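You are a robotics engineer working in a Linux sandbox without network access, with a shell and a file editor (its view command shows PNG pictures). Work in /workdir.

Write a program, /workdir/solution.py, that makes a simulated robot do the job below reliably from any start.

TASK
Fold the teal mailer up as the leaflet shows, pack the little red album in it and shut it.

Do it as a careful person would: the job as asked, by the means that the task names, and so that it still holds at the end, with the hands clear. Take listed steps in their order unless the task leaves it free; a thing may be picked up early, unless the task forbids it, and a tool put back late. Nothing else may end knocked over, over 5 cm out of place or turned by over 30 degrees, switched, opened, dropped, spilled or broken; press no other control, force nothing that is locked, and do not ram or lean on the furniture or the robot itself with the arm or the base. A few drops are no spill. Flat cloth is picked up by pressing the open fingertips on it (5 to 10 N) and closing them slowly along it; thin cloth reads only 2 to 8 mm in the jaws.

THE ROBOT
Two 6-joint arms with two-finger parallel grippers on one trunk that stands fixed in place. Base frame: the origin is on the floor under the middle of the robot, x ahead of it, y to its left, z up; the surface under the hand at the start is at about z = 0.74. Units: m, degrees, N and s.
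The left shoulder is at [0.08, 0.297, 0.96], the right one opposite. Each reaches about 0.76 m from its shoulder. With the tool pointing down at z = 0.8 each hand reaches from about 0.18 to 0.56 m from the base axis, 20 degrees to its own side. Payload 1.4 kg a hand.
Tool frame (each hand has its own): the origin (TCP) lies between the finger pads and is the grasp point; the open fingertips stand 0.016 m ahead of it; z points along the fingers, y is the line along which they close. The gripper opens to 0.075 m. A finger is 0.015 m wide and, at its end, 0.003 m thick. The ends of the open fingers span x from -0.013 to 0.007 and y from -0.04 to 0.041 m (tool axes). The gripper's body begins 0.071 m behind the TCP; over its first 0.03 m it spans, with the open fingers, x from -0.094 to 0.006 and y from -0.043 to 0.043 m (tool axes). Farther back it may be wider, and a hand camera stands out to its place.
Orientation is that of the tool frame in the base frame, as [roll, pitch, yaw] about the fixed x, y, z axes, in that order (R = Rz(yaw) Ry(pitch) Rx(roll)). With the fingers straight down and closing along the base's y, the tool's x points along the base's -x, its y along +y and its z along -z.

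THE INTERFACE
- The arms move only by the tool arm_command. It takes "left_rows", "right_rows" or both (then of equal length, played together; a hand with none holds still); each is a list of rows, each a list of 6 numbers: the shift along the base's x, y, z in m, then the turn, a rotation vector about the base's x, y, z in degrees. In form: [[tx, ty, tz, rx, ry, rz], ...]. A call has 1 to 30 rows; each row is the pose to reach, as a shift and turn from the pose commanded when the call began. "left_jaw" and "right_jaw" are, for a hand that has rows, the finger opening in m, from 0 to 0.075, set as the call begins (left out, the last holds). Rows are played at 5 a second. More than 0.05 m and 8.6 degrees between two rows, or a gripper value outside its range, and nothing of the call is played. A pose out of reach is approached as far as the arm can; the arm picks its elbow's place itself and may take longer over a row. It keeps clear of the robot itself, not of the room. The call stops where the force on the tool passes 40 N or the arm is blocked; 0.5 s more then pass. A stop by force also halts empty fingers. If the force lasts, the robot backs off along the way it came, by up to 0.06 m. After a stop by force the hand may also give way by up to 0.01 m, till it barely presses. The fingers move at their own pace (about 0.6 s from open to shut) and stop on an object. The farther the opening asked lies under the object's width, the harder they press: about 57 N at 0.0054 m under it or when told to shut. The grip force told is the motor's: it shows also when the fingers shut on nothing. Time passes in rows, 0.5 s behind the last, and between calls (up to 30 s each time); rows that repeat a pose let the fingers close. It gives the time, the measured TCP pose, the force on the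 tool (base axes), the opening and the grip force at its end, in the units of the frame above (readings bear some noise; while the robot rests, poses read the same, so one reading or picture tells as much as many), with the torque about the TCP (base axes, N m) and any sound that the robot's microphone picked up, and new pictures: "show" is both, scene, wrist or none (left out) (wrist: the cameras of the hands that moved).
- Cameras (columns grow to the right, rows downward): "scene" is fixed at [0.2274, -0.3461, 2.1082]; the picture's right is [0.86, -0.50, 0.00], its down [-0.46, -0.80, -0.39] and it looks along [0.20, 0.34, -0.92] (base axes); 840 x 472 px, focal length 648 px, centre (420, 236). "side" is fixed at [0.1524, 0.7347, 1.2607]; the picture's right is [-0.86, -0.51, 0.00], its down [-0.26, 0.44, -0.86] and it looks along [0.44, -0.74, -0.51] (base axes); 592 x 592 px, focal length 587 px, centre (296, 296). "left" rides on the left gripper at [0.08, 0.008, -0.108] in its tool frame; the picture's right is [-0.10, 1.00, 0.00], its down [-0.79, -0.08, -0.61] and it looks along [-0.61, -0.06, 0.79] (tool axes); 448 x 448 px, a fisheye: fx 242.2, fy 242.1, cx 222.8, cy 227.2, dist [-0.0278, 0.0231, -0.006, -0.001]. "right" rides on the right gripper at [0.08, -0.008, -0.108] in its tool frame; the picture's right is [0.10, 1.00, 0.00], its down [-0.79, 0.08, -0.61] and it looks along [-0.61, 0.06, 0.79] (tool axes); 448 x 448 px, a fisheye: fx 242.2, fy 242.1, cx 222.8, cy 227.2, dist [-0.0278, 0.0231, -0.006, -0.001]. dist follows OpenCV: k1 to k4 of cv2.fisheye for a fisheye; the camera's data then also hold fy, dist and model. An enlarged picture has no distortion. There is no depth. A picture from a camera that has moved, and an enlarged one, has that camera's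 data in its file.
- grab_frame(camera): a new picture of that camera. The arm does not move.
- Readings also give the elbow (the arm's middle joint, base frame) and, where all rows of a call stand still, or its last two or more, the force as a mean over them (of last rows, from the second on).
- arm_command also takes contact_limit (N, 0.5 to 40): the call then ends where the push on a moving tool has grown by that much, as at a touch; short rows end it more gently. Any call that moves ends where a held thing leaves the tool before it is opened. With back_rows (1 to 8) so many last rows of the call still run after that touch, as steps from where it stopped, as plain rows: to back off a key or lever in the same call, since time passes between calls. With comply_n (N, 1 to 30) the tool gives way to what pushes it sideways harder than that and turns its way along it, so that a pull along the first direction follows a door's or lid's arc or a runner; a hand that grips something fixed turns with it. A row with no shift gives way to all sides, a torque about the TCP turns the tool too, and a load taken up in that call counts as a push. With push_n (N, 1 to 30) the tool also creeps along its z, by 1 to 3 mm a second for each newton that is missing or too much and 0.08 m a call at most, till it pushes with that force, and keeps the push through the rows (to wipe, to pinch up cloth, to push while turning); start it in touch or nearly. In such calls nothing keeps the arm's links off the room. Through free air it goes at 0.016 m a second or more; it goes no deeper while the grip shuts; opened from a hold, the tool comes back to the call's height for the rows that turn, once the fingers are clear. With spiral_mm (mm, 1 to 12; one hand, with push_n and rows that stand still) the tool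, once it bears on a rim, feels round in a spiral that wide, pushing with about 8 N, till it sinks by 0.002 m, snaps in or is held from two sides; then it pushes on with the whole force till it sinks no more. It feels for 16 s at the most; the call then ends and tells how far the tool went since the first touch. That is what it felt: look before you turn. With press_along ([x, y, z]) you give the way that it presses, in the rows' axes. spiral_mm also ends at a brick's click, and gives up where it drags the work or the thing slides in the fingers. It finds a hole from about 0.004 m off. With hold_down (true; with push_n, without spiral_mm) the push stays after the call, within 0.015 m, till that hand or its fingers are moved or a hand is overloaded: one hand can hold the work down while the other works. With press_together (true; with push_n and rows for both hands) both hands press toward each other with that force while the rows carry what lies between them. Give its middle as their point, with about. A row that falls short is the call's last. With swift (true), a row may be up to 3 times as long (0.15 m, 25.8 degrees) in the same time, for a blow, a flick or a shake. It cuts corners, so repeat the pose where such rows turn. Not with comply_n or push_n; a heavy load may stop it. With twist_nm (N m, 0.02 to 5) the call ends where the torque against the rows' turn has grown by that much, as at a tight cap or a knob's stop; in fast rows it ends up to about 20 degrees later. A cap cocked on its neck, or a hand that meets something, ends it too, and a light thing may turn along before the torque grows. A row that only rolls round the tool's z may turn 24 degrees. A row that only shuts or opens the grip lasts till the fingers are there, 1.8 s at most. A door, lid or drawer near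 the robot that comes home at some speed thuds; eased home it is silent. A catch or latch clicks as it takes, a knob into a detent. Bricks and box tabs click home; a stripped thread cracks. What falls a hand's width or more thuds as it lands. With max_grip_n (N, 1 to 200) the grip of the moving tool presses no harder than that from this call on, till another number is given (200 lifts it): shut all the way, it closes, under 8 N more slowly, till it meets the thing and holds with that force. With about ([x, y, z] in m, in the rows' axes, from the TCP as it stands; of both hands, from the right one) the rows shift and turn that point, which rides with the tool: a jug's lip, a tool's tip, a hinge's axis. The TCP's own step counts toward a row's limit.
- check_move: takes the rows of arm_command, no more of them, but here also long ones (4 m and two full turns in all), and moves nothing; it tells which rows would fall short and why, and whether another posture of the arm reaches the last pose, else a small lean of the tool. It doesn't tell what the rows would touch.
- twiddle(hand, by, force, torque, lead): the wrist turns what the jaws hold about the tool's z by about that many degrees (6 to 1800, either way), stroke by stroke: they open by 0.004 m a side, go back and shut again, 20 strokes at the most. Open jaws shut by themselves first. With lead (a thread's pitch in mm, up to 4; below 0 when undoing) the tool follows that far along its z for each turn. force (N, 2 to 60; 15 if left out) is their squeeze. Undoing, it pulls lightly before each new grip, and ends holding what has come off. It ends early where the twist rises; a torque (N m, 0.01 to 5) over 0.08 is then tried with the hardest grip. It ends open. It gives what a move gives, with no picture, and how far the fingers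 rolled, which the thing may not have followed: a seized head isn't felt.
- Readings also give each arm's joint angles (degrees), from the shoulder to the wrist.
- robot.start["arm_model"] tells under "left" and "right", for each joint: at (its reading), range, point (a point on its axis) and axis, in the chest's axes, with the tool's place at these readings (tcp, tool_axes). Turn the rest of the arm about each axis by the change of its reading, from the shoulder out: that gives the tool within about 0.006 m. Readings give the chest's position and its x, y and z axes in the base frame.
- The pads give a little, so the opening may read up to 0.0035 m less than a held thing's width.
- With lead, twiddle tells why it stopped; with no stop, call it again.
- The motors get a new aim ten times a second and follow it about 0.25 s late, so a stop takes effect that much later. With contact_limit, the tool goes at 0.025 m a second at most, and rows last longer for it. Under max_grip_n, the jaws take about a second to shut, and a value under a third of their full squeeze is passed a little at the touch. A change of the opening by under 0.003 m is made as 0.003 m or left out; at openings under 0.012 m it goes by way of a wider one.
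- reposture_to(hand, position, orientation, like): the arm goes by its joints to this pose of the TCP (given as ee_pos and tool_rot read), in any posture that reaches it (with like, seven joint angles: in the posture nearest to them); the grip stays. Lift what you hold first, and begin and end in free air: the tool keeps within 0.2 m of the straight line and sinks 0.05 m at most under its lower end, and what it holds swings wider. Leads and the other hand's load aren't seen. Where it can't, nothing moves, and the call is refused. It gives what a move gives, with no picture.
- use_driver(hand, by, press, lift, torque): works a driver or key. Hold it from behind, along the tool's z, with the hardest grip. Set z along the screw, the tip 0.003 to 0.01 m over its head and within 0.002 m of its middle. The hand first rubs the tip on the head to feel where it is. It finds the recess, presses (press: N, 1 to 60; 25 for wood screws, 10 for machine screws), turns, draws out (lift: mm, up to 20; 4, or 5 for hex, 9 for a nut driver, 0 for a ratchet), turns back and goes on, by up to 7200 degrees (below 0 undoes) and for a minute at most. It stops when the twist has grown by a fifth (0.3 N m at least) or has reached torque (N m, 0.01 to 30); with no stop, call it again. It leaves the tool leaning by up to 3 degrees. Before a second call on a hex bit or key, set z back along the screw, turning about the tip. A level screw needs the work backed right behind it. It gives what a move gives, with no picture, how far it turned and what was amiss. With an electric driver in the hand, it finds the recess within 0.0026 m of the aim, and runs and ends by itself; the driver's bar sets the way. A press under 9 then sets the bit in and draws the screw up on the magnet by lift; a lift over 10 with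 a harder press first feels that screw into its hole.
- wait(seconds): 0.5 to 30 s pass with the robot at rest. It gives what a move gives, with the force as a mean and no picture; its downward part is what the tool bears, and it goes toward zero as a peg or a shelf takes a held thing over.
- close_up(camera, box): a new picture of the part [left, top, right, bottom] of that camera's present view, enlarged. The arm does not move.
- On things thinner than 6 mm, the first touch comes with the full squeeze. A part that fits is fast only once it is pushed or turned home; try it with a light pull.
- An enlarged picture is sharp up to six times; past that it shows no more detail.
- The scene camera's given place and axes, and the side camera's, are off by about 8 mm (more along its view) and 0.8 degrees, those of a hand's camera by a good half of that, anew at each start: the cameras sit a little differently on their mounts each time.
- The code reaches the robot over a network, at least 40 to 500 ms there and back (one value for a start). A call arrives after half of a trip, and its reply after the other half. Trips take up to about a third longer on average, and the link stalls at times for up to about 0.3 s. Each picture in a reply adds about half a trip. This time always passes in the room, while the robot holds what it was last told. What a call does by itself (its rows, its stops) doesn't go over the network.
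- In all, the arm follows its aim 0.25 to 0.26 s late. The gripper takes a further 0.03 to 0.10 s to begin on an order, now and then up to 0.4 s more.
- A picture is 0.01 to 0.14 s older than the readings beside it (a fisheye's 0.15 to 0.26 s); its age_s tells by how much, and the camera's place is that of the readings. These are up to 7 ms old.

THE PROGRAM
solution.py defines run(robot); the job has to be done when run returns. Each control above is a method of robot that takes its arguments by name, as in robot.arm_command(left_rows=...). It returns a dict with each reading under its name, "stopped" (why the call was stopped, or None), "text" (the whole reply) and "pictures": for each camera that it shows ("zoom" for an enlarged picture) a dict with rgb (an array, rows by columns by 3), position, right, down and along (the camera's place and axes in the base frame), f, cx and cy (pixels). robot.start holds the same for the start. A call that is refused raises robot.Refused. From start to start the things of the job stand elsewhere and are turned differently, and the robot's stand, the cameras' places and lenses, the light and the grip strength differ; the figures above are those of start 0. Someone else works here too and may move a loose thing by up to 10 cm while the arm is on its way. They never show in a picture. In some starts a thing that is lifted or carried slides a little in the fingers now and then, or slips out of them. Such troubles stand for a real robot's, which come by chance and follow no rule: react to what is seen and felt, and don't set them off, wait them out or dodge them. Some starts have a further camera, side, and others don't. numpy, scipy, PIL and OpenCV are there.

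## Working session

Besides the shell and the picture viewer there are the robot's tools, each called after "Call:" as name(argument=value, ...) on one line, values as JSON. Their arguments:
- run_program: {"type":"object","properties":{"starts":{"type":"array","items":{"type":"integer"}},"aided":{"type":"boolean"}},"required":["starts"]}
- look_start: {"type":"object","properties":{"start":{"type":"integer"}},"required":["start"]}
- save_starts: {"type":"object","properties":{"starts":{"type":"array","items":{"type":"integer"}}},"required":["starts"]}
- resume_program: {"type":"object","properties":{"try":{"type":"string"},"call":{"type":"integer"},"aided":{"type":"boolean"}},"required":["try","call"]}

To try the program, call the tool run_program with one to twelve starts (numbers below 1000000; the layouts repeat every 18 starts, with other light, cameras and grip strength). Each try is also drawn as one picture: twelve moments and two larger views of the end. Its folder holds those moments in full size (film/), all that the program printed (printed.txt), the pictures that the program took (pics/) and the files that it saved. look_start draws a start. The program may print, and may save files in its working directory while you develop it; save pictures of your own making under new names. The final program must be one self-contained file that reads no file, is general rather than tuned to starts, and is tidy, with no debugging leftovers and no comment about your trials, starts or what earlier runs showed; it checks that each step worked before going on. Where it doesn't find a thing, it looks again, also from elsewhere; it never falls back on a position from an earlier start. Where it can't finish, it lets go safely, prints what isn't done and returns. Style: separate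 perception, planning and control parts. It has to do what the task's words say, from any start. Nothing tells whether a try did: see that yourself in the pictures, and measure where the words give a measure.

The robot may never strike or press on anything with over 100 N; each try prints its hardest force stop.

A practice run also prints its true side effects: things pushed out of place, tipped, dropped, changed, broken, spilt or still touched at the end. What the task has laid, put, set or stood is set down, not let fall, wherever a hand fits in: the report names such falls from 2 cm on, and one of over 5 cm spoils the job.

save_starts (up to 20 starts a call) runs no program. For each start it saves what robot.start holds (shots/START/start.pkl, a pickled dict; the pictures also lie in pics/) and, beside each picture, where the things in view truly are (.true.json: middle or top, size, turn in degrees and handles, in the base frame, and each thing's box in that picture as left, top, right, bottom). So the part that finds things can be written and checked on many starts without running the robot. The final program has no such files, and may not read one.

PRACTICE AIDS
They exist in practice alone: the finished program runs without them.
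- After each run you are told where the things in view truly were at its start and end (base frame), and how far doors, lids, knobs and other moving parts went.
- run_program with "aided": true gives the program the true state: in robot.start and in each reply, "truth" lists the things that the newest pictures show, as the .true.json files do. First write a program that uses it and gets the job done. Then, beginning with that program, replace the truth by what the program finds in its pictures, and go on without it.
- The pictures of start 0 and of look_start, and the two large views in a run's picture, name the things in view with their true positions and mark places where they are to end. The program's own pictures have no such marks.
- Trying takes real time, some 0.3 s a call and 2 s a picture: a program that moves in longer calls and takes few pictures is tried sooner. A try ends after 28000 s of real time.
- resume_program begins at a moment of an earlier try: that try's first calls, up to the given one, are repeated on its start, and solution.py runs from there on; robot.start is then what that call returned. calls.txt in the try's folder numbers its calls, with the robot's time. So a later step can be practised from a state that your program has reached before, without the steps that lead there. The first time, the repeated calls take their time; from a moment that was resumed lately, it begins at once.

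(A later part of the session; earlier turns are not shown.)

```bash
cd /workdir; sed -n 1,230p dev/ops.py
```

```text
from lib import *
DRY=lambda b:type(b.robot).__name__=='Fake'
WORK=(np.array([0.38,0.07]),-80.)
def drag(b):
    spots={'left':(-125,-20),'right':(115,-40)}
    R={h:b.M@mtool(h,25,160,-60) for h in HANDS}
    def pose(h,z,c,yaw,F):
        p=np.array([*c,0.74])+Rz(yaw)@np.array([*spots[h],z])/1000
        out=np.degrees(np.arctan2(*(p-BASE[h])[1::-1])); R=tool(20,out,out+180)
        return p-R@TIP,R,np.array(F,float)
    c,yaw=b.c[:2].copy(),b.yaw
    b.go(**{h:pose(h,70,c,yaw,(0,0,0)) for h in HANDS},jaw=dict(left=0,right=0))
    b.go(**{h:[pose(h,3,c,yaw,(0,0,0)),pose(h,3,c,yaw,(0,0,-8))] for h in HANDS},step=0.012)
    for h in HANDS: b.say('press',h)
    n=int(max(np.linalg.norm(WORK[0]-c)/0.02,abs(WORK[1]-yaw)/8))+1
    way={}
    for h in HANDS:
        ps=[pose(h,3,c+(WORK[0]-c)*t,yaw+(WORK[1]-yaw)*t,(0,0,-8)) for t in np.linspace(0,1,n+1)]
        way[h]=[(p[0],p[1],p[2]+3.5*unit((p[0]-o[0])*[1,1,0])) for o,p in zip(ps,ps[1:])]
    b.place(*WORK); b.go(**way,step=0.01)
    for h in HANDS: b.say('dragged',h)
    b.go(**{h:[pose(h,3,*WORK,(0,0,-4)),pose(h,60,*WORK,(0,0,0))] for h in HANDS},step=0.012)
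    b.look(cams=('scene',)); b.mailer(); b.mark('drag')
def press(b,h,x,y,R,F=14,z=3):
    b.do(h,b.P(x,y,z+45,R),jaw=0.0); b.do(h,[b.P(x,y,z,R),b.P(x,y,z,R,F=(0,0,-F))],step=0.012); b.mem['hold'+h]=(x,y,z,R); b.say('hold',h)
def unpress(b,h,up=45):
    x,y,z,R=b.mem['hold'+h]; b.do(h,[b.P(x,y,z,R),b.P(x,y,z+up,R)],step=0.015)



def az(v): return np.degrees(np.arctan2(v[1],v[0]))
def park(b,h):
    p=np.array([0.30,-0.25 if h=='right' else 0.37,0.90]); a=az(p-BASE[h])
    b.do(h,(p,tool(0,0,a+180)),step=0.04,turn=8,hold=0)
cs=lambda a:(np.cos(np.radians(a)),np.sin(np.radians(a)))
def pad(W): return np.array([-0.002,W/2,0.016])
def flap_pose(b,lean,W):
    R=tool(lean,0,-90)
    return lambda d,z,f=0,n=0:b.P(-d,0,z,R,pad(W),(f,0,-n))
def slide(b,P,W,a,e,F):
    h='left'; b.mem['at'+h]=pad(W)
    b.do(h,P(a,30),jaw=W); b.do(h,[P(a,0),P(a,0,0,9)],step=0.01); b.say('stand',h,pad(W))
    z0=b.loc(h,pad(W))[2]
    b.do(h,P(e,z0,F,9),step=0.004)
    b.do(h,P(e,z0,F,1),ramp=12); b.say('ramp',h,pad(W))
    b.do(h,P(e,z0+4,F),ramp=10); b.say('ramp',h,pad(W))
    return z0
def flap_up(b):
    h='left'; W=0.04; P=flap_pose(b,12,W); F=6; look=lambda:b.look((-180,0,25),70,('side',))
    press(b,'right',-30,0,tool(40,190,280),F=13)
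    z0=slide(b,P,W,214,204,F); d=-b.loc(h,pad(W))[0]
    arc=lambda t:P(d+58*(cs(t)[0]-1),z0+60*cs(t)[1],F*cs(t)[0],F*cs(t)[1])
    b.do(h,[arc(t) for t in (15,30,45,55,65)],step=0.004,hold=6); b.say('arc',h,pad(W)); look()
    b.do(h,[P(d-33,z0+58),P(d-20,z0+66),P(230,60)],step=0.01); look(); b.mark('flap_up')
def flap_pinch(b):
    h='left'; W=0.04; P=flap_pose(b,52,W); look=lambda:b.look((-180,0,25),70,('side',)); b.mem.pop('at'+h)
    b.do(h,[P(222,25),P(208,8),P(178,8)],step=0.01,turn=8); b.say('scoop',h,pad(W))
    b.do(h,flap_pose(b,52,0.003)(173,18),jaw=0.0,ramp=3,hold=3); b.say('pinch',h); look(); b.mark('flap_pinch')
def wall_R(h,th,g): return rv([90-th,0,0])@mtool(h,g,180,0)
def wall_grip(b,h,th,x,g,F=(0,0,0),v=41,back=0):
    c,s=cs(th); R=wall_R(h,th,g)
    return b.P(x,-59-v*c,1.5+v*s,R,np.array([0,0,back/1000]),F)
def front(b):
    h='right'; unpress(b,h,30); RR=wall_R(h,50,35)
    b.do(h,[b.P(120,-60,110,tool(40,150,0)),b.P(35,-78,72,RR,TIP+[0,0,0.05])],jaw=0.07)
    b.do('left',b.P(-172,0,96,rv([-20,0,0])@tool(55,0,-90)),step=0.012); b.look((-30,-30,50),170); b.mark('lifted')
    b.do(h,b.P(35,-78,72,RR),step=0.012); b.do(h,b.P(35,-78,72,RR),jaw=0.0,hold=4); b.say('pinch',h); b.look((-30,-30,50),170)
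    b.do('left',b.P(-172,0,96,rv([-20,0,0])@tool(55,0,-90)),jaw=0.04)
    b.go(left=[b.P(-235,0,120,tool(50,0,-90))],right=[wall_grip(b,h,65,44,35)],step=0.012)
    b.do(h,[wall_grip(b,h,t,44,35,(0,0,-2)) for t in (80,105)]); b.say('fold',h); b.look((0,-40,30),150)
    b.do(h,[wall_grip(b,h,t,44,35) for t in (80,55)]); b.do(h,wall_grip(b,h,55,44,35),jaw=0.03,hold=3); b.look((0,-40,30),150); b.mark('front')
def back_grip(b,th,u,v,g,F=(0,0,0),back=0,pitch=0,lift=0):
    """left hand on the back wall's corner or ear; th is the crease angle, pitch that of the base about the front hinge"""
    c,s=cs(th); V=np.array([0,c,s]); X=np.array([1.,0,0]); cg,sg=cs(g); T=rv([pitch,0,0]); o=np.array([0,-59,1.5])
    p=T@(np.array([-u,59,1.5])+v*V-o)+o+[0,0,lift]
    return b.P(*p,T@frame(sg*X-cg*V,cg*X+sg*V),TIP+[0,0,back/1000],F)
def swing_grip(b,beta,th,x=44,g=35,v=41,F=(0,0,0)):
    """right hand on the front wall, the base raised by beta about the back hinge"""
    c,s=cs(th); T=rv([-beta,0,0]); o=np.array([0,59,1.5])
    return b.P(*(T@(np.array([x,-59-v*c,1.5+v*s])-o)+o),T@wall_R('right',th,g),np.zeros(3),F)
def swing(b):
    h='right'; V=35; G=lambda be,th,**k:swing_grip(b,be,th,v=V,**k)
    b.do('left',b.P(-172,0,96,rv([-20,0,0])@tool(55,0,-90)),jaw=0.04)
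    b.do('left',b.P(-235,0,120,tool(50,0,-90)),hold=0); b.place((0.36,0.04),-85)
    b.do(h,G(25,28),step=0.012); b.look((0,20,30),170,('scene',)); b.mark('tilted')
    RL=tool(30,-35,175)
    b.do('left',b.P(-150,70,130,RL),jaw=0.0,hold=0)
    press(b,'left',-75,88,RL,F=13)
    b.do(h,[G(50,28),G(70,25),G(78,22)],step=0.012,hold=6); b.say('swing',h); b.look((0,40,50),150)
    b.do(h,[G(60,25),G(42,28)],step=0.012); unpress(b,'left'); b.do('left',b.P(-170,70,130,RL),hold=0); b.look((0,40,50),170); b.mark('swung')
    b.do(h,[G(20,35),G(0,50)],step=0.012); b.look((0,40,50),170); b.mark('lowered')
def wing_grip(b,ph,g,side,u=103,v=122,F=(0,0,0),back=0):
    """left hand on the left lid wing, the lid in line with the back wall at elevation ph"""
    c,s=cs(ph); V=np.array([0,c,s]); X=np.array([1.,0,0]); cg,sg=cs(g)
    return b.P(*(np.array([-u,59,1.5])+v*V),frame(sg*X-cg*V,side*(cg*X+sg*V)),np.array([0,0,back/1000]),F)
def carry(b,c,yaw,poses,n=None):
    """waypoints that take the mailer to c,yaw while poses(t) changes the grips"""
    c0,y0=b.c[:2].copy(),b.yaw; n=n or int(max(abs(yaw-y0)/10,np.linalg.norm(np.array(c)-c0)/0.03))+1; way={}
    for t in np.linspace(0,1,n+1)[1:]:
        b.place(c0+(np.array(c)-c0)*t,y0+(yaw-y0)*t)
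        for h,w in poses(t).items(): way.setdefault(h,[]).append(w)
    return way
def back_over(b):
    V=35; G=lambda be,th,F=(0,0,0):swing_grip(b,be,th,v=V,F=F); Wg=lambda ph,**k:wing_grip(b,ph,55,-1,**k)
    look=lambda:b.look((0,30,70),190)
    b.go(**carry(b,(0.35,0.03),-55,lambda t:dict(right=G(0,76)))); look(); b.mark('turned')
    b.do('left',Wg(33,back=70),jaw=0.07,turn=8); b.do('left',Wg(33),step=0.012); b.do('left',Wg(33),jaw=0.0,hold=4); b.say('wing','left'); look(); b.mark('wing')
    def push(ph,along,normal): c,s=cs(ph); return np.array([0,-along*c-normal*s,-along*s+normal*c])
    b.go(**carry(b,(0.35,0.03),-80,lambda t:dict(left=Wg(33+57*t,F=push(33+57*t,3,t)),right=G(0,76)),6),step=0.015)
    b.go(**carry(b,(0.35,0.03),-80,lambda t:dict(left=Wg(90+23*t,F=push(90+23*t,3,1+1.5*t)),right=G(43*t,76-38*t,(0,4*t,0))),4),step=0.012,hold=4); b.say('over','left'); b.say('over','right'); look()
    b.call('wait',seconds=30); b.call('wait',seconds=30); look(); b.mark('back_over')
    b.go(**carry(b,(0.35,0.03),-80,lambda t:dict(left=Wg(113-15*t),right=G(43-43*t,38+42*t)),4),step=0.015)
    b.do('left',Wg(94),jaw=0.07,ramp=3); b.do('left',Wg(92,back=60)); look(); b.mark('walls')
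def ear(b,h,s,th,end=128,rho=38,v=25):
    """push an ear over; s=-1 front, +1 back"""
    k=SIDE[h]; c,sn=cs(th)
    def P(a,F=0,up=0,r=rho):
        t=np.clip(a,0,140)*0.3; R=mtool(h,50,180,0) if s<0 else mtool(h,50,180-t,270-t)
        u,n=r*cs(a)[0],r*cs(a)[1]; t=np.array([-k*cs(a)[1],-s*cs(a)[0],0])
        return b.P(k*(90+u),s*(59+v*c-n*sn),1.5+v*sn+n*c+up,R,F=F*t)
    b.do(h,[P(-25,0,45,85),P(-25,0,5,72),P(-30,0,0,47)],jaw=0.0,hold=0,turn=8)
    b.do(h,[P(a,max(0,a)/end*1.5) for a in np.linspace(0,end,8)],step=0.012,hold=2); b.call('wait',seconds=15); b.say('ear',h); b.look((k*90,0,30),110,('side',) if k<0 else ('scene',))
    b.do(h,[P(100),P(65),P(50,0,10,60)],step=0.015,hold=0)
def nudge(b,h):
    k=SIDE[h]; R=mtool(h,55,180,270); P=lambda x,y,z,F=0:b.P(k*x,y,z,R,F=(0,-F,0))
    b.do(h,[P(165,50,90),P(165,125,100),P(108,125,100)],hold=0); b.do(h,P(108,58,105,1),step=0.01); b.say('nudge',h); b.look((k*90,30,60),130,('scene',))
    b.do(h,[P(108,105,105),P(170,105,105),P(200,30,80)],hold=0)
def roll_R(h,lam,back=20): return rv([back,0,0])@mtool(h,lam,180,-90)
def turned(b,h,pt,vec,F=(0,0,0),base=None):
    p,R=base or b.des[h]; o=b.c+b.M@np.array(pt)/1000; T=rv(b.M@np.array(vec,float)); return o+T@(p-o),T@R,b.M@np.array(F,float)
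def ang(b,k): return b.truth[k]['now']
def sync(b): b.look((0,0,30),200,('scene',)); b.mailer()
def set_wall(b,h,th,F=4):
    b.do(h,turned(b,h,(0,-59,1.5),(ang(b,'front wall')-th,0,0),(0,0,-F))); sync(b)
def roll(b,h,Y=-12,front=True):
    k=SIDE[h]; o=OTHER[h]; look=lambda:b.look((k*100,0,45),100,('scene',))
    def P(d,z,lam,W=0,F=(0,0)):
        R=roll_R(h,lam); lead=-np.sign(k*R[0,1])
        return b.P(k*d,Y,z,R,np.array([-0.002,lead*W/2000,0.016]),(k*F[0],0,F[1]))
    flat=b.des[o]
    b.go(**{h:[P(228,45,50),P(228,10,50)],o:turned(b,o,(-k*93,0,0),(0,-k*9,0))},jaw={h:0.0},turn=8,hold=0)
    b.do(h,P(172,14,50),step=0.012,hold=0)
    b.go(**{h:[P(93+85*cs(a)[0],1.5+85*cs(a)[1],50) for a in (20,35)],o:(*flat,np.array([0,0,-4.]))},step=0.012); sync(b)
    if front: set_wall(b,o,88)
    b.do(h,[P(93+85*cs(a)[0],1.5+85*cs(a)[1],50) for a in (55,75,88)],step=0.012); look(); b.mailer()
    b.do(h,P(92,82,45,30),jaw=0.030,ramp=2); b.do(h,P(90,84,45,52),jaw=0.052,ramp=2); look(); b.mark('flap raised')
    b.do(h,[P(64,79,42,52,(-1,-1)),P(52,56,25,52,(-1,-2))],step=0.008); b.say('over',h); look()
    b.do(h,P(55,38,15,45,(0,-2)),jaw=0.045,step=0.008); b.say('down',h); look()
    b.do(h,P(55,16,0,42,(0,-1)),jaw=0.042,step=0.008); b.do(h,P(55,9,-3,42),hold=3); b.say('down',h); look(); b.mark('straddle')
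    click(b,h,Y)
def side_grip(b,h,d,Y,z,lam,F=0,back=20): return b.P(SIDE[h]*d,Y,z,roll_R(h,lam,back),F=(0,0,-F))
def click(b,h,Y):
    P=lambda *a:side_grip(b,h,a[0],Y,*a[1:]); look=lambda:b.look((SIDE[h]*100,0,45),100,('scene',))
    b.do(h,P(88,10,-3),jaw=0.0,ramp=3,hold=6); b.say('squeeze',h); look()
    b.do(h,P(89,10,-3,12),hold=0,jaw=0.0,max_grip_n=15); b.do(h,P(90,9,-13,14),hold=3,turn=4); b.say('lever',h)
    b.do(h,P(90,9,-13),hold=0); b.do(h,P(90,12,-8),jaw=0.035,hold=3,max_grip_n=200); look(); b.mark('clicked')
def seat(b,h,Y=-10):
    b.do(h,side_grip(b,h,90,Y,72,0),hold=0); b.do(h,side_grip(b,h,90,Y,72,0),jaw=0.0,hold=3)
    b.do(h,[side_grip(b,h,90,Y,57,0),side_grip(b,h,90,Y,57,0,13)],step=0.008); b.say('top',h)
    b.do(h,side_grip(b,h,90,Y,72,0)); sync(b); b.mark('seated')
def hold_side(b,h):
    G=lambda z,F=0:side_grip(b,h,90,-8,z,-2,F,back=42)
    b.do(h,G(72),jaw=0.04,hold=0); b.do(h,G(28),step=0.012); b.do(h,G(28),jaw=0.0,hold=4); b.do(h,G(28,8)); b.say('hold',h); sync(b)
def album(b):
    t=b.truth['little red album']; return np.array(t['centre'][:2]),t['yaw']
def slide_album(b,to):
    h='right'; c,_=album(b)
    def pose(c,z,F=(0,0,0)):
        d=c-BASE[h][:2]; a=az(d); R=tool(lean,a,a+180); return np.array([*c,0.74+z/1000])-R@TIP,R,np.array(F,float)
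    r=max(np.linalg.norm(x-BASE[h][:2]) for x in (c,np.array(to))); lean=np.interp(r,[0.46,0.70],[10,62])
    b.do(h,pose(c,70),jaw=0.0,turn=8); b.do(h,[pose(c,22),pose(c,22,(0,0,-6))],step=0.012); b.say('on album',h)
    b.do(h,pose(np.array(to),22,(*(2.5*unit(to-c)),-6)),step=0.012); b.do(h,[pose(np.array(to),22),pose(np.array(to),90)],step=0.015)
    b.call('grab_frame',camera='scene')
    if DRY(b): b.truth['little red album']['centre']=[*to,0.75]
    note('   album',album(b))
def pack(b):
    h='right'; c,yaw=album(b)
    R=max((tool(0,0,yaw+s) for s in (90,-90)),key=lambda R:margin(h,np.array([*c,0.76]),R))
    G=lambda z:(np.array([*c,0.74+z/1000])-R@TIP,R)
    b.do(h,G(70),jaw=0.075,turn=8); b.do(h,G(6),step=0.012); b.do(h,G(6),jaw=0.0,hold=6,max_grip_n=25); b.say('album',h)
    z=b.loc(h)[2]; Q=lambda z,F=0:b.P(0,-3,z,tool(0,0,0),F=(0,0,-F))
    b.do(h,[G(85),b.P(220,-10,85,tool(0,0,0)),Q(85)],turn=8); b.do(h,[Q(z+3),Q(z+3,4)],step=0.012); b.say('down',h)
    b.do(h,Q(z+3),jaw=0.064,hold=3); b.do(h,[Q(75),b.P(200,-20,110,tool(0,0,-20))],max_grip_n=200); sync(b); note('   album',(b.M.T@(b.truth['little red album']['centre']-b.c)*1000).round()); b.mark('packed')
def lid_axes(l): c,s=cs(l); return np.array([0,59,54.8]),np.array([0,-s,c]),np.array([0,-c,-s])
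def wing_pinch(b,h,w,l=0,U=28,V=80,g=42,back=0,F=(0,0,0)):
    k=SIDE[h]; o,v,n=lid_axes(l); X=np.array([k,0,0.]); u=X*cs(w)[0]+n*cs(w)[1]; cg,sg=cs(g)
    return b.P(*(o+82*X+V*v+U*u),frame(-cg*v-sg*u,cg*u-sg*v),np.array([0,0,back/1000]),F)
def twist(b,end=38):
    W=lambda *a,**k:{h:wing_pinch(b,h,*a,**k) for h in HANDS}; look=lambda:b.look((0,20,90),170)
    b.go(**W(0,back=70),jaw=dict(left=0.05,right=0.05),turn=8,hold=0); b.go(**W(0),step=0.015); b.settle(*HANDS); b.go(**W(0),jaw=dict(left=0,right=0),hold=4)
    for h in HANDS: b.say('wing',h)
    b.go(**carry(b,(0.45,0.0),-90,lambda t:W(0)),step=0.012); look(); b.mark('carried')
    b.go(**{h:[wing_pinch(b,h,w,l) for w,l in ((20,0),(40,3),(60,7),(80,11),(96,15))] for h in HANDS},turn=7); look()
    b.go(**{h:[wing_pinch(b,h,96,l) for l in (23,31,end)] for h in HANDS},turn=4); look()
    b.mark('swung'); b.go(**W(93,end),jaw=dict(left=0.036,right=0.036),hold=3); look(); b.go(**W(90,end,back=60),step=0.015); look(); b.mailer(); b.mark('wings in')
def rim(b,h,F=12):
    R=mtool(h,62,180,270); k=SIDE[h]
    b.do(h,[b.P(k*150,-40,120,R),b.P(k*89,-25,75,R)],jaw=0.0,turn=8,hold=0); b.do(h,[b.P(k*89,-25,58,R),b.P(k*89,-25,58,R,F=(0,0,-F))],step=0.01); b.say('rim',h)
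def tuck_push(b,t,l,s,F=0,x=0):
    o,v,n=lid_axes(l); d=v*cs(t)[0]+n*cs(t)[1]; m=-v*cs(t)[1]+n*cs(t)[0]
    return b.P(*(o+114.4*v+s*d-4*m+[x,0,0]),tool(np.interp(t+l,[50,170],[15,50]),120,-60),F=F*m)
def tuck_in(b,l0,l=56):
    h='right'; look=lambda:b.look((0,-20,70),130)
    p,R,_=tuck_push(b,-40,l0,40); b.do(h,[b.P(140,-30,210,b.M.T@R),(p,R)],turn=8,hold=0,jaw=0.0)
    b.do(h,[tuck_push(b,0,a,34,1) for a in np.linspace(l0,l,3)],step=0.008); look(); b.mailer()
    b.do(h,[tuck_push(b,t,l,34,1+t/60) for t in (15,30,45)],step=0.008); look()
    b.do(h,[tuck_push(b,t,l,33,1+t/60) for t in (60,80)],step=0.008); look()
    b.do(h,[tuck_push(b,t,l,31,3) for t in (100,118)],step=0.008); look(); b.mark('tuck folded')
    b.do(h,[tuck_push(b,115,a,28,3) for a in np.linspace(l,77,4)[1:]],step=0.008); b.say('tuck',h); look()
    b.do(h,b.P(0,-95,85,tool(45,120,-60))); look(); b.mark('tuck in')

def wedge(b,l,t,tb,W,s,X=45,lean=20,F=(0,0,0)):
    """right hand astride the tuck's crease; the front finger on the tuck at angle t, s from the crease"""
    o,v,n=lid_axes(l); d=v*cs(t)[0]+n*cs(t)[1]; m=-v*cs(t)[1]+n*cs(t)[0]
    return b.P(*(o+114.4*v+s*d-1.5*m+[X,0,0]),rv([l+tb/2-90,0,0])@tool(lean,180,0),pad(W),F)
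def on_lid(b,h,l,V,X,up=0,F=0,R=None):
    o,v,n=lid_axes(l); return b.P(*(o+V*v-(1.5+up)*n+[X,0,0]),mtool(h,40,180,270) if R is None else R,F=F*n)
def shut(b,l):
    h='right'; look=lambda:b.look((0,0,80),150); W=0.05
    b.do('left',(*b.des['left'],np.array([0,0,-4.])))
    b.do(h,wing_pinch(b,h,93,38),jaw=0.036,hold=3); b.do(h,wing_pinch(b,h,90,38,back=60),step=0.015); look(); b.mailer()
    if not DRY(b): l=ang(b,'lid')
    b.shape.update(l=l)
    p,R,_=wedge(b,l,-25,110,W,38); b.do(h,[(p+b.M@[0.08,-0.03,0.06],R),(p+[0,0,0.04],R),(p,R)],jaw=W,turn=8); b.settle(h); look()
    b.do(h,[wedge(b,l,t,110,W,s) for t,s in ((0,38),(25,38),(50,38))],step=0.008); b.say('wedge',h,pad(W)); look()
    b.do(h,[wedge(b,l,t,110,W,s) for t,s in ((75,37),(100,36))],step=0.008); b.say('wedge',h,pad(W)); look(); b.mark('tuck bent')
    W=0.031; b.do(h,wedge(b,l,118,118,W,29),jaw=W,ramp=3); look(); b.mark('wedge')
    b.do('left',wing_pinch(b,'left',93,38),jaw=0.036,hold=3); b.do('left',wing_pinch(b,'left',90,38,back=70),step=0.015); look(); b.mailer()
    b.do(h,[wedge(b,a,118,118,W,29) for a in np.linspace(l,60,4)[1:]],step=0.008); look()
    b.do(h,[wedge(b,a,118,118,W,29) for a in (68,75)],step=0.008); b.say('swung',h,pad(W)); look(); b.mark('tuck entered')
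```

```bash
cd /workdir; sed -n 230,440p dev/ops.py
```

```text
    b.do(h,[wedge(b,a,118,118,W,29) for a in (68,75)],step=0.008); b.say('swung',h,pad(W)); look(); b.mark('tuck entered')
def lid_clamp(b,h,l,V=68,X=62,U=1.5,g=55,W=0,back=0,up=1,F=(0,0,0)):
    """hand from the side across the lid's edge; with W the point given is the front finger's tip"""
    k=SIDE[h]; o,v,n=lid_axes(l); Xv=np.array([k,0,0.]); cg,sg=cs(g); R=frame(-cg*v-sg*Xv,up*(sg*v-cg*Xv))
    return b.P(*(o+X*Xv+V*v+U*n),R,np.array([-0.002,np.sign(R[:,1]@n)*W/2,0.016+back/1000]),F)
def wing_arc(b,h,w,s,W,l=0,**k): return lid_clamp(b,h,l,X=82+s*cs(w)[0]+1.5*cs(w)[1],U=s*cs(w)[1]-1.5*cs(w)[0],W=W,**k)
def jway(b,h,w,bulge=(0,0,0),n=10):
    q0=ik(h,*b.des[h]); q1=ik(h,*w[:2])
    return [(lambda p,R:(p+b.M@np.array(bulge)/1000*np.sin(np.pi*t),R))(*fk(h,q0+(q1-q0)*t)[:2]) for t in np.linspace(0,1,n+1)[1:]]
def tuck_pinch(b,t,l,s=32,X=50,g=38,back=0):
    o,v,n=lid_axes(l); d=v*cs(t)[0]+n*cs(t)[1]; Xv=np.array([1.,0,0]); cg,sg=cs(g)
    return b.P(*(o+114.4*v+s*d+X*Xv),frame(-cg*d-sg*Xv,Xv),np.array([0,0,back/1000]))
def twist1(b,l=4):
    ws=((20,0),(40,1),(60,2),(80,3),(94,l)); look=lambda:b.look((0,20,110),150)
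    b.go(**carry(b,(0.43,0.02),-90,lambda t:{h:wing_pinch(b,h,*ws[round(t*5)-1]) for h in HANDS},5),turn=7,hold=15)
    b.go(**{h:[wing_pinch(b,h,w,l,F=(0,0,-2)) for w in (75,55)] for h in HANDS},turn=8,hold=0)
    b.go(**{h:wing_pinch(b,h,55,l) for h in HANDS},jaw={h:0.036 for h in HANDS},hold=3)
    b.go(**{h:wing_pinch(b,h,55,l,back=60) for h in HANDS},step=0.015); look(); b.mailer(); b.mark('twisted')
def fold_tuck(b,l=4):
    h='right'; look=lambda:b.look((0,40,110),150)
    if not DRY(b): l=ang(b,'lid')
    b.shape.update(l=l,llw=53,rlw=53); G=lambda z,F=0:side_grip(b,'left',90,-25,z,-2,F,back=35)
    b.go(right=jway(b,h,tuck_pinch(b,0,l,back=45),(30,0,30)),left=jway(b,'left',G(75),(-20,-30,0)),jaw=dict(right=0.04,left=0.04),turn=8,hold=0)
    b.go(right=tuck_pinch(b,0,l),left=G(30),step=0.012); b.go(jaw=dict(left=0,right=0),hold=4); b.do('left',G(30,6)); b.say('tuck',h); b.say('wall','left')
    b.do(h,[tuck_pinch(b,t,a) for t,a in ((20,0),(40,-4),(60,-10),(80,-20),(100,-31),(115,-42))],turn=7,hold=15); b.say('tuck',h); look()
    b.do(h,[tuck_pinch(b,t,a) for t,a in ((95,-25),(75,-8),(65,5))],turn=7,hold=0); b.go(jaw=dict(right=0.04),hold=3); b.do(h,tuck_pinch(b,65,5,back=50),step=0.015); look()
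    b.do('left',G(30),jaw=0.04,hold=3); b.do('left',G(75),step=0.015); look(); b.mailer(); b.mark('tuck folded')
def paddle(b,h,l,X,U=27,V=80,F=0,down=0,up=0):
    k=SIDE[h]; o,v,n=lid_axes(l); return b.P(*(o+V*v+U*n+[k*X,0,up]),mtool(h,58,180,270),F=(-k*F,0,-down))
def paddles(b,l=0,end=62):
    look=lambda:b.look((0,30,100),150); both=lambda f:{h:f(h) for h in HANDS}
    b.shape.update(l=l,llw=53,rlw=53,tf=56)
    b.go(**both(lambda h:jway(b,h,paddle(b,h,l,135,24,up=10),(SIDE[h]*40,-15,20))+[paddle(b,h,l,125,24)]),jaw=both(lambda h:0),turn=8); b.settle(*HANDS); look()
    b.go(**both(lambda h:[paddle(b,h,l,100,24),paddle(b,h,l,88,27,F=2),paddle(b,h,l,78,28,F=3.3)]),step=0.008); [b.say('squeezed',h) for h in HANDS]; look(); b.mark('paddles')
    b.go(**both(lambda h:[paddle(b,h,a,78,28,F=3.3,down=2) for a in (8,16,24,32)]),step=0.008); look()
    b.go(**both(lambda h:[paddle(b,h,a,80,28,F=3,down=1.5) for a in np.linspace(32,end,4)[1:]]),step=0.008,hold=12); [b.say('swung',h) for h in HANDS]; look()
    b.go(**both(lambda h:[paddle(b,h,end-8,82,28,F=2),paddle(b,h,end-15,92,28),paddle(b,h,end-15,130,28,up=15)]),step=0.01); look(); b.mailer(); b.mark('wings in')
def tuck_at(b,l,t,s=34,F=0,up=0,X=0,R=None):
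    o,v,n=lid_axes(l); d=v*cs(t)[0]+n*cs(t)[1]; m=-v*cs(t)[1]+n*cs(t)[0]
    return b.P(*(o+114.4*v+s*d-(3.5+up)*m+[X,0,0]),tool(61,102,5) if R is None else R,F=F*m)
CLOSED=dict(llw=88,rlw=88,fw=90,bw=90,lfe=90,rfe=90,lbe=90,rbe=90,low=90,row=90,lwt=90,rwt=90,liw=90,riw=90)
def spine(b,up=0,F=(0,0)):
    R=tool(23,85,180); return b.P(-8,60+up*0.6,55+up,R,np.array([-0.008,np.sign(R[1,1])*-0.007,-0.002]),(0,-F[0],-F[1]))
def tuck_roll(b,l0):
    h='right'; look=lambda:(b.say('tip',h),b.look((0,-20,60),130)); T=lambda *a,**k:tuck_at(b,*a,**k)
    b.shape.update(CLOSED,l=l0)
    b.do(h,jway(b,h,T(l0,0,up=45,X=110),(30,0,10)),jaw=0.0,turn=8,hold=0)
    b.do('left',jway(b,"left",spine(b,40),(-40,30,40))+[spine(b,15)],jaw=0.0,turn=8); b.do(h,T(l0,0,38,up=25)); b.settle(*HANDS)
    b.do('left',[spine(b),spine(b,0,(0,6))],step=0.01); b.say('stop','left'); look(); b.mailer()
    def run(*ws):
        b.go(right=[T(*w) for w in ws],left=[spine(b,0,(w[3]*cs(w[0]+w[1]-180)[0],6)) for w in ws],step=0.008); look()
    run((l0,0,38,0),(88,0,38,2),(87,15,38,6),(87,30,38,8))
    run((86,45,38,8),(85,60,38,8))
    run((80,80,38,9))
    run((72,88,38,9),(64,96,38,9))
    run((60,113,38,9)); b.mark('tuck over')
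    run((68,113,36,9),(75,110,36,9)); b.say('stop','left'); b.mark('tuck in')
def lid_down(b,end=80):
    look=lambda:b.look((0,0,80),150); h='right'; b.shape.update(CLOSED,l=38,tf=0)
    b.do(h,wing_pinch(b,h,93,38),jaw=0.036,hold=3); b.do(h,wing_pinch(b,h,90,38,back=60),step=0.015,hold=0); b.resync(h); look(); b.mailer()
    l=38 if DRY(b) else ang(b,'lid')+b.truth['teal mailer']['tilt']; G=lambda l,t=0,**k:tuck_pinch(b,t,l,s=30,X=50,g=22,**k)
    travel(b,h,G(l,back=45),jaw=0.05); b.do(h,G(l),step=0.012); b.do(h,G(l),jaw=0.0,hold=4); b.do(h,(*G(l+1,-12)[:2],np.array([0,0,-2.5]))); b.say('tuck',h)
    b.do('left',wing_pinch(b,'left',93,38),jaw=0.036,hold=3); look(); b.do('left',wing_pinch(b,'left',90,38,back=55),step=0.015,hold=0); b.resync('left'); travel(b,'left',b.P(-150,20,110,tool(42,-5,-165)))
    b.shape.update(l=end); b.do(h,[(*G(a,-15)[:2],np.array([0,0,-2.5])) for a in np.linspace(l,end+3,5)[1:]],step=0.012,hold=15); look()
    b.do(h,G(60,-5),hold=0); b.do(h,G(60,-5),jaw=0.04,hold=3); b.do(h,G(57,back=50),step=0.015); look(); b.mailer(); b.mark('lid down')
def tuck_edge(b,l,t,th,F=0,N=0,a=20,up=0):
    """the fingers' sloping edges, th from the vertical, on the tuck's free edge; F toward the lid's hinge, N across the tuck"""
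    o,v,n=lid_axes(l); d=v*cs(t)[0]+n*cs(t)[1]; m=-v*cs(t)[1]+n*cs(t)[0]; p=o+114.4*v+46.3*d; w=np.array([0,cs(th)[0],-cs(th)[1]])
    return b.P(*(p-up*w),rv([0,20,0])@tool(37-th,90,-90),np.array([-0.008-0.00075*a,0,0.016-a/1000]),F*unit(o-p)+N*m)
def backstop(b,y=65,z=42,F=0): return b.P(0,y,z,tool(45,4,-160),F=(0,-F,-0.35*F))
def squeeze(b,ws):
    b.go(right=ws,left=[backstop(b,F=max(0,b.M[:,1]@w[2])) for w in ws],step=0.008); b.say('tip','right'); b.look((0,-20,80),130,('side',))
def tuck_paddle(b):
    h='right'; l0=ang(b,'lid'); E=lambda *a,**k:tuck_edge(b,*a,**k)
    b.shape.update(CLOSED,l=l0)
    travel(b,h,E(l0,0,45,up=25),jaw=0.02); travel(b,'left',backstop(b,85),jaw=0.0); b.go(**b.des); b.settle(*HANDS)
    b.do('left',backstop(b),step=0.01); b.say('stop','left'); b.look((0,-20,80),130); b.mailer()
    tuck_fold(b,l0)
def tuck_fold(b,l0):
    h='right'; E=lambda *a,**k:tuck_edge(b,*a,**k); run=lambda *ws:(b.shape.update(l=ws[-1][0],tf=ws[-1][1]),squeeze(b,[E(*w) for w in ws]))
    run((l0,0,45,0),(l0+5,0,45,3,1),(70,0,45,4,2),(88,0,48,5,3))
    run((87,15,48,6,5),(87,35,42,6,6)); b.mark('bent')
    run((80,30,40,7,1),(70,33,38,9))
    run((60,45,36,10))
    run((57,75,28,11))
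    run((57,104,17,11)); b.mark('tuck folded')
    run((57,80,22,5),(57,55,25,0)); b.do(h,E(57,55,25,up=15)); b.look((0,-20,80),130); b.mailer(); b.mark('tuck free')
def tuck_enter(b):
    h='right'; l=ang(b,'lid'); t=ang(b,'tuck flap'); R=rv([0,15,0])@tool(40,90,-30)
    T=lambda l,t,F=0,s=33,**k:tuck_at(b,l,t,s,F,R=R,**k)
    b.do('left',backstop(b,67)); travel(b,h,T(l,t,up=18),jaw=0.0); b.settle(h)
    def push(*ws):
        b.go(right=[T(*w) for w in ws],left=[backstop(b,F=0.7*w[2]*cs(180-w[0]-w[1])[0]) for w in ws],step=0.008); b.say('tip',h); b.say('stop','left'); b.look((0,-20,80),130,('side',))
    push((l,t,0),(l-3,t+18,3),(61,88,5.5))
    F=5.5
    for i in range(3):
        push((60,108,F))
        e=(b.M.T@(b.pose(h)[0]-b.des[h][0]-b.pose('left')[0]+b.des['left'][0]))[1]*1000; note('   gap error',e.round(1))
        if e>-2: break
        F+=min(1.5,-e*0.2)
    push((68,108,F),(77,106,F)); b.mark('tuck in')
    b.go(right=T(77,100,0,up=20),left=backstop(b,70)); b.look((0,-20,80),130); b.mailer(); b.mark('tuck released')
def press_lid(b):
    h='right'; L=lambda l,**k:on_lid(b,h,l,90,0,R=tool(20,150,-50),**k)
    b.do('left',backstop(b,90,60)); travel(b,h,L(72,up=15),jaw=0.0); b.do(h,[L(80,F=2),L(90,F=7)],step=0.008,hold=10); b.say('lid',h); b.look((0,-20,80),130,('side',)); b.call('wait',seconds=10)
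    b.go(right=[L(90),L(80,up=50)],left=backstop(b,90,60)); b.look((0,-20,80),130); b.call('wait',seconds=30); b.look((0,-20,80),130,('side',)); b.mark('shut')
import geom
from scipy.spatial import cKDTree
def travel(b,h,goal,want=0.025,jaw=None):
    """a way through free air from the present pose to goal"""
    o=OTHER[h]; w=max(b.jaw[h],jaw or 0)
    card=np.vstack(list(box.cloud(b.shape).values()))/1000@b.M.T+b.c
    T=cKDTree(card); To=cKDTree(geom.hand_points(o,*b.des[o],b.jaw[o])[::2])
    (p0,R0),(p1,R1)=b.des[h],goal[:2]; q0,q1=ik(h,p0,R0),ik(h,p1,R1); v=logR(R1@R0.T); ts=np.linspace(0,1,13)[1:]
    def way(x,joint):
        out=[]
        for t in ts:
            s=np.clip((t-x[6])/(1-x[6]-x[7]),0,1)
            R=fk(h,q0+(q1-q0)*s)[1] if joint else rv(v*s)@R0
            tip=(p0+R0@TIP)*(1-t)+(p1+R1@TIP)*t+x[:3]*np.interp(t,[0,.25,.75,1],[0,1,0,0])+x[3:6]*np.interp(t,[0,.25,.75,1],[0,0,1,0])
            out.append((tip-R@TIP,R))
        return out
    def cost(x,joint,best):
        c=(np.linalg.norm(x[:3])+np.linalg.norm(x[3:6]))*3; q=q0
        for p,R in way(x,joint)[:-1]:
            m=margin(h,p,R)
            if m<0: return 1e3-m
            q2=ik(h,p,R); c+=max(0,np.abs(q2-q).max()-25)/10; q=q2
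            P=geom.hand_points(h,p,R,w)[::3]
            d=[T.query(P,distance_upper_bound=want)[0].min(),To.query(P,distance_upper_bound=want+0.012)[0].min()-0.012,P[:,2].min()-0.735,geom.platform_gap(P[:-100]),m/250]
            c+=sum(10*max(0,1-e/want)**2 for e in d)
            if c>best: break
        return c
    rng=np.random.default_rng(0); best=(1e9,None,None)
    for joint in (0,1):
        for up in (0,0.05,0.1):
            x=np.array([0,0,up,0,0,up,0.1,0.1]); c=cost(x,joint,best[0])
            if c<best[0]: best=(c,x,joint)
    for i in range(150):
        if best[0]<0.8: break
        x=best[1]+rng.normal(size=8)*([0.03]*6+[0.1]*2)*(rng.random(8)<0.5); x[6:]=np.clip(x[6:],0,0.4); joint=best[2] if rng.random()<0.85 else 1-best[2]
        c=cost(x,joint,best[0])
        if c<best[0]: best=(c,x,joint)
    note(f'    travel {h} cost {best[0]:.1f}')
    return b.do(h,way(*best[1:]),jaw=jaw,step=0.03,turn=8,hold=0)
def tuck_enter2(b):
    h='right'; l=ang(b,'lid'); t=ang(b,'tuck flap'); R=rv([0,15,0])@tool(40,90,-30)
    T=lambda l,t,F=0,s=30,**k:tuck_at(b,l,t,s,F,R=R,**k)
    b.shape.update(l=l,tf=t); b.do(h,b.P(0,-125,95,R)); travel(b,h,T(l,t,up=18),jaw=0.0); b.do('left',backstop(b,67)); b.settle(h)
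    def push(*ws):
        b.go(right=[T(*w) for w in ws],left=[backstop(b,F=0.7*w[2]*cs(180-w[0]-w[1])[0]) for w in ws],step=0.008); b.say('tip',h); b.say('stop','left'); b.look((0,-20,80),130,('side',))
    push((l,t,0),(l+6,t+15,2),(58,100,3.5))
    push((62,114,4))
    push((70,114,4))
    push((80,108,3.5)); b.mark('tuck in')
    b.go(right=[T(77,100,0,up=5),T(70,100,0,up=25)],left=backstop(b,70)); b.look((0,-20,80),130); b.mailer(); b.mark('tuck released'); b.shape.update(l=70,tf=100)
def astride(b,y,z,F=0,N=0,lean=15,W=0.046,X=10):
    """open jaws over the tuck's crease; the front fingertip at y,z"""
    R=rv([lean,0,0])@rv([0,22,0])@tool(0,0,0)
    return b.P(X,y,z,R,pad(W)*[1,-np.sign(R[1,1]),1],(0,F,-N))
def tuck_enter3(b):
    h='right'; l=ang(b,'lid'); t=ang(b,'tuck flap'); A=lambda *a,**k:astride(b,*a,**k); b.shape.update(l=l,tf=t)
    b.do('left',backstop(b,67,47)); travel(b,h,A(-90,108),jaw=0.046); b.settle(h)
    def push(*ws):
        b.go(right=[A(*w) for w in ws],left=[backstop(b,z=47,F=0.7*w[2]) for w in ws],step=0.008); b.say('tip',h,pad(0.046)); b.say('stop','left'); b.look((0,-20,80),130,('side',))
    push((-84,86,0),(-68,82,3,1))
    push((-55,84,5.5,1))
    push((-40,86,6.5,1))
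    push((-40,72,6.5,3))
    push((-45,55,6,3)); b.mark('tuck in')
    b.go(right=[A(-60,58,0,2),A(-72,66),A(-75,110)],left=backstop(b,70,47),step=0.012); b.look((0,-20,80),130); b.mailer(); b.mark('tuck released'); b.shape.update(l=70,tf=100)

def tuck_enter4(b):
    h='right'; l=ang(b,'lid'); t=ang(b,'tuck flap'); W=0.042; A=lambda *a,**k:astride(b,*a,lean=22,W=W,X=8,**k); b.shape.update(l=l,tf=t)
    b.do(h,b.P(0,-125,95,rv([0,15,0])@tool(40,90,-30))); b.do('left',backstop(b,67,47)); travel(b,h,A(-66,140),jaw=W); b.settle(h)
    def push(*ws):
        b.go(right=[A(*w) for w in ws],left=[backstop(b,z=47,F=0.7*w[2]) for w in ws],step=0.008); b.say('tip',h,pad(W)); b.say('stop','left'); b.look((0,-20,80),130,('side',))
    push((-60,120,0),(-54,100,2,1))
    push((-46,84,3,1))
    push((-46,70,3,2))
    push((-48,55,3,3)); b.mark('tuck in')
    b.go(right=[A(-60,60,0,2),A(-72,68),A(-75,110)],left=backstop(b,70,47),step=0.012); b.look((0,-20,80),130); b.mailer(); b.mark('tuck released'); b.shape.update(l=70,tf=100)
def tuck_home(b):
    h='right'; W=0.042; A=lambda y,z,F,N,lean:astride(b,y,z,F,N,lean=lean,W=W,X=8)
    def push(*ws):
        b.go(right=[A(*w) for w in ws],left=[backstop(b,z=47,F=0.7*w[2]) for w in ws],step=0.008,turn=4); b.say('tip',h,pad(W)); b.say('stop','left'); b.look((0,-20,80),130,('side',))
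    push((-52,62,3,4,14))
    push((-58,58,2,5,7))
    push((-68,56,0,8,2)); b.mark('tuck in')
    b.go(right=[A(-68,60,0,0,2),A(-75,110,0,0,2)],left=backstop(b,80,47),step=0.012); b.look((0,-20,80),130); b.call('wait',seconds=30); b.look((0,-20,80),130); b.mailer(); b.mark('tuck released')
def corner(b,l,t,F=0,N=0,lean=22,W=0.034,X=8,off=(0,0)):
    o,v,n=lid_axes(l); d=v*cs(t)[0]+n*cs(t)[1]; m=-v*cs(t)[1]+n*cs(t)[0]
    s=W*1000*cs(lean+90-l)[1]/cs(t)[1]; p=o+114.4*v-1.5*(n+m)/(1+m@n)+s*d
    return astride(b,p[1]+off[0],p[2]+off[1]+2,F*m[1]+N*n[1],-F*m[2]-N*n[2],lean,W,X)
def tuck_enter5(b):
    h='right'; b.look((0,-20,80),130); b.mailer(); W=0.034; C=lambda *a,**k:corner(b,*a,**k)
    def push(*ws):
        b.go(right=[C(*w) for w in ws],left=[backstop(b,68,47,F=0.7*w[2]) for w in ws],step=0.008); b.say('tip',h,pad(W)); b.say('stop','left'); b.look((0,-20,80),130,('side',))
    b.do(h,C(47,75,off=(-4,6)),jaw=W)
    push((47,75,0),(50,95,2,1),(58,110,4,1))
    push((66,112,4.5,1.5))
    push((73,108,5,2))
    push((80,100,5,3)); b.mark('tuck in')
    b.go(right=[C(80,95,0,3,off=(-8,0))],jaw=dict(right=0.05),left=backstop(b,70,47)); b.look((0,-20,80),130,('side',))
    b.go(right=C(80,95,off=(-20,40)),left=backstop(b,90,60)); b.look((0,-20,80),130); b.mailer(); b.mark('tuck released'); b.shape.update(l=70,tf=100)
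```

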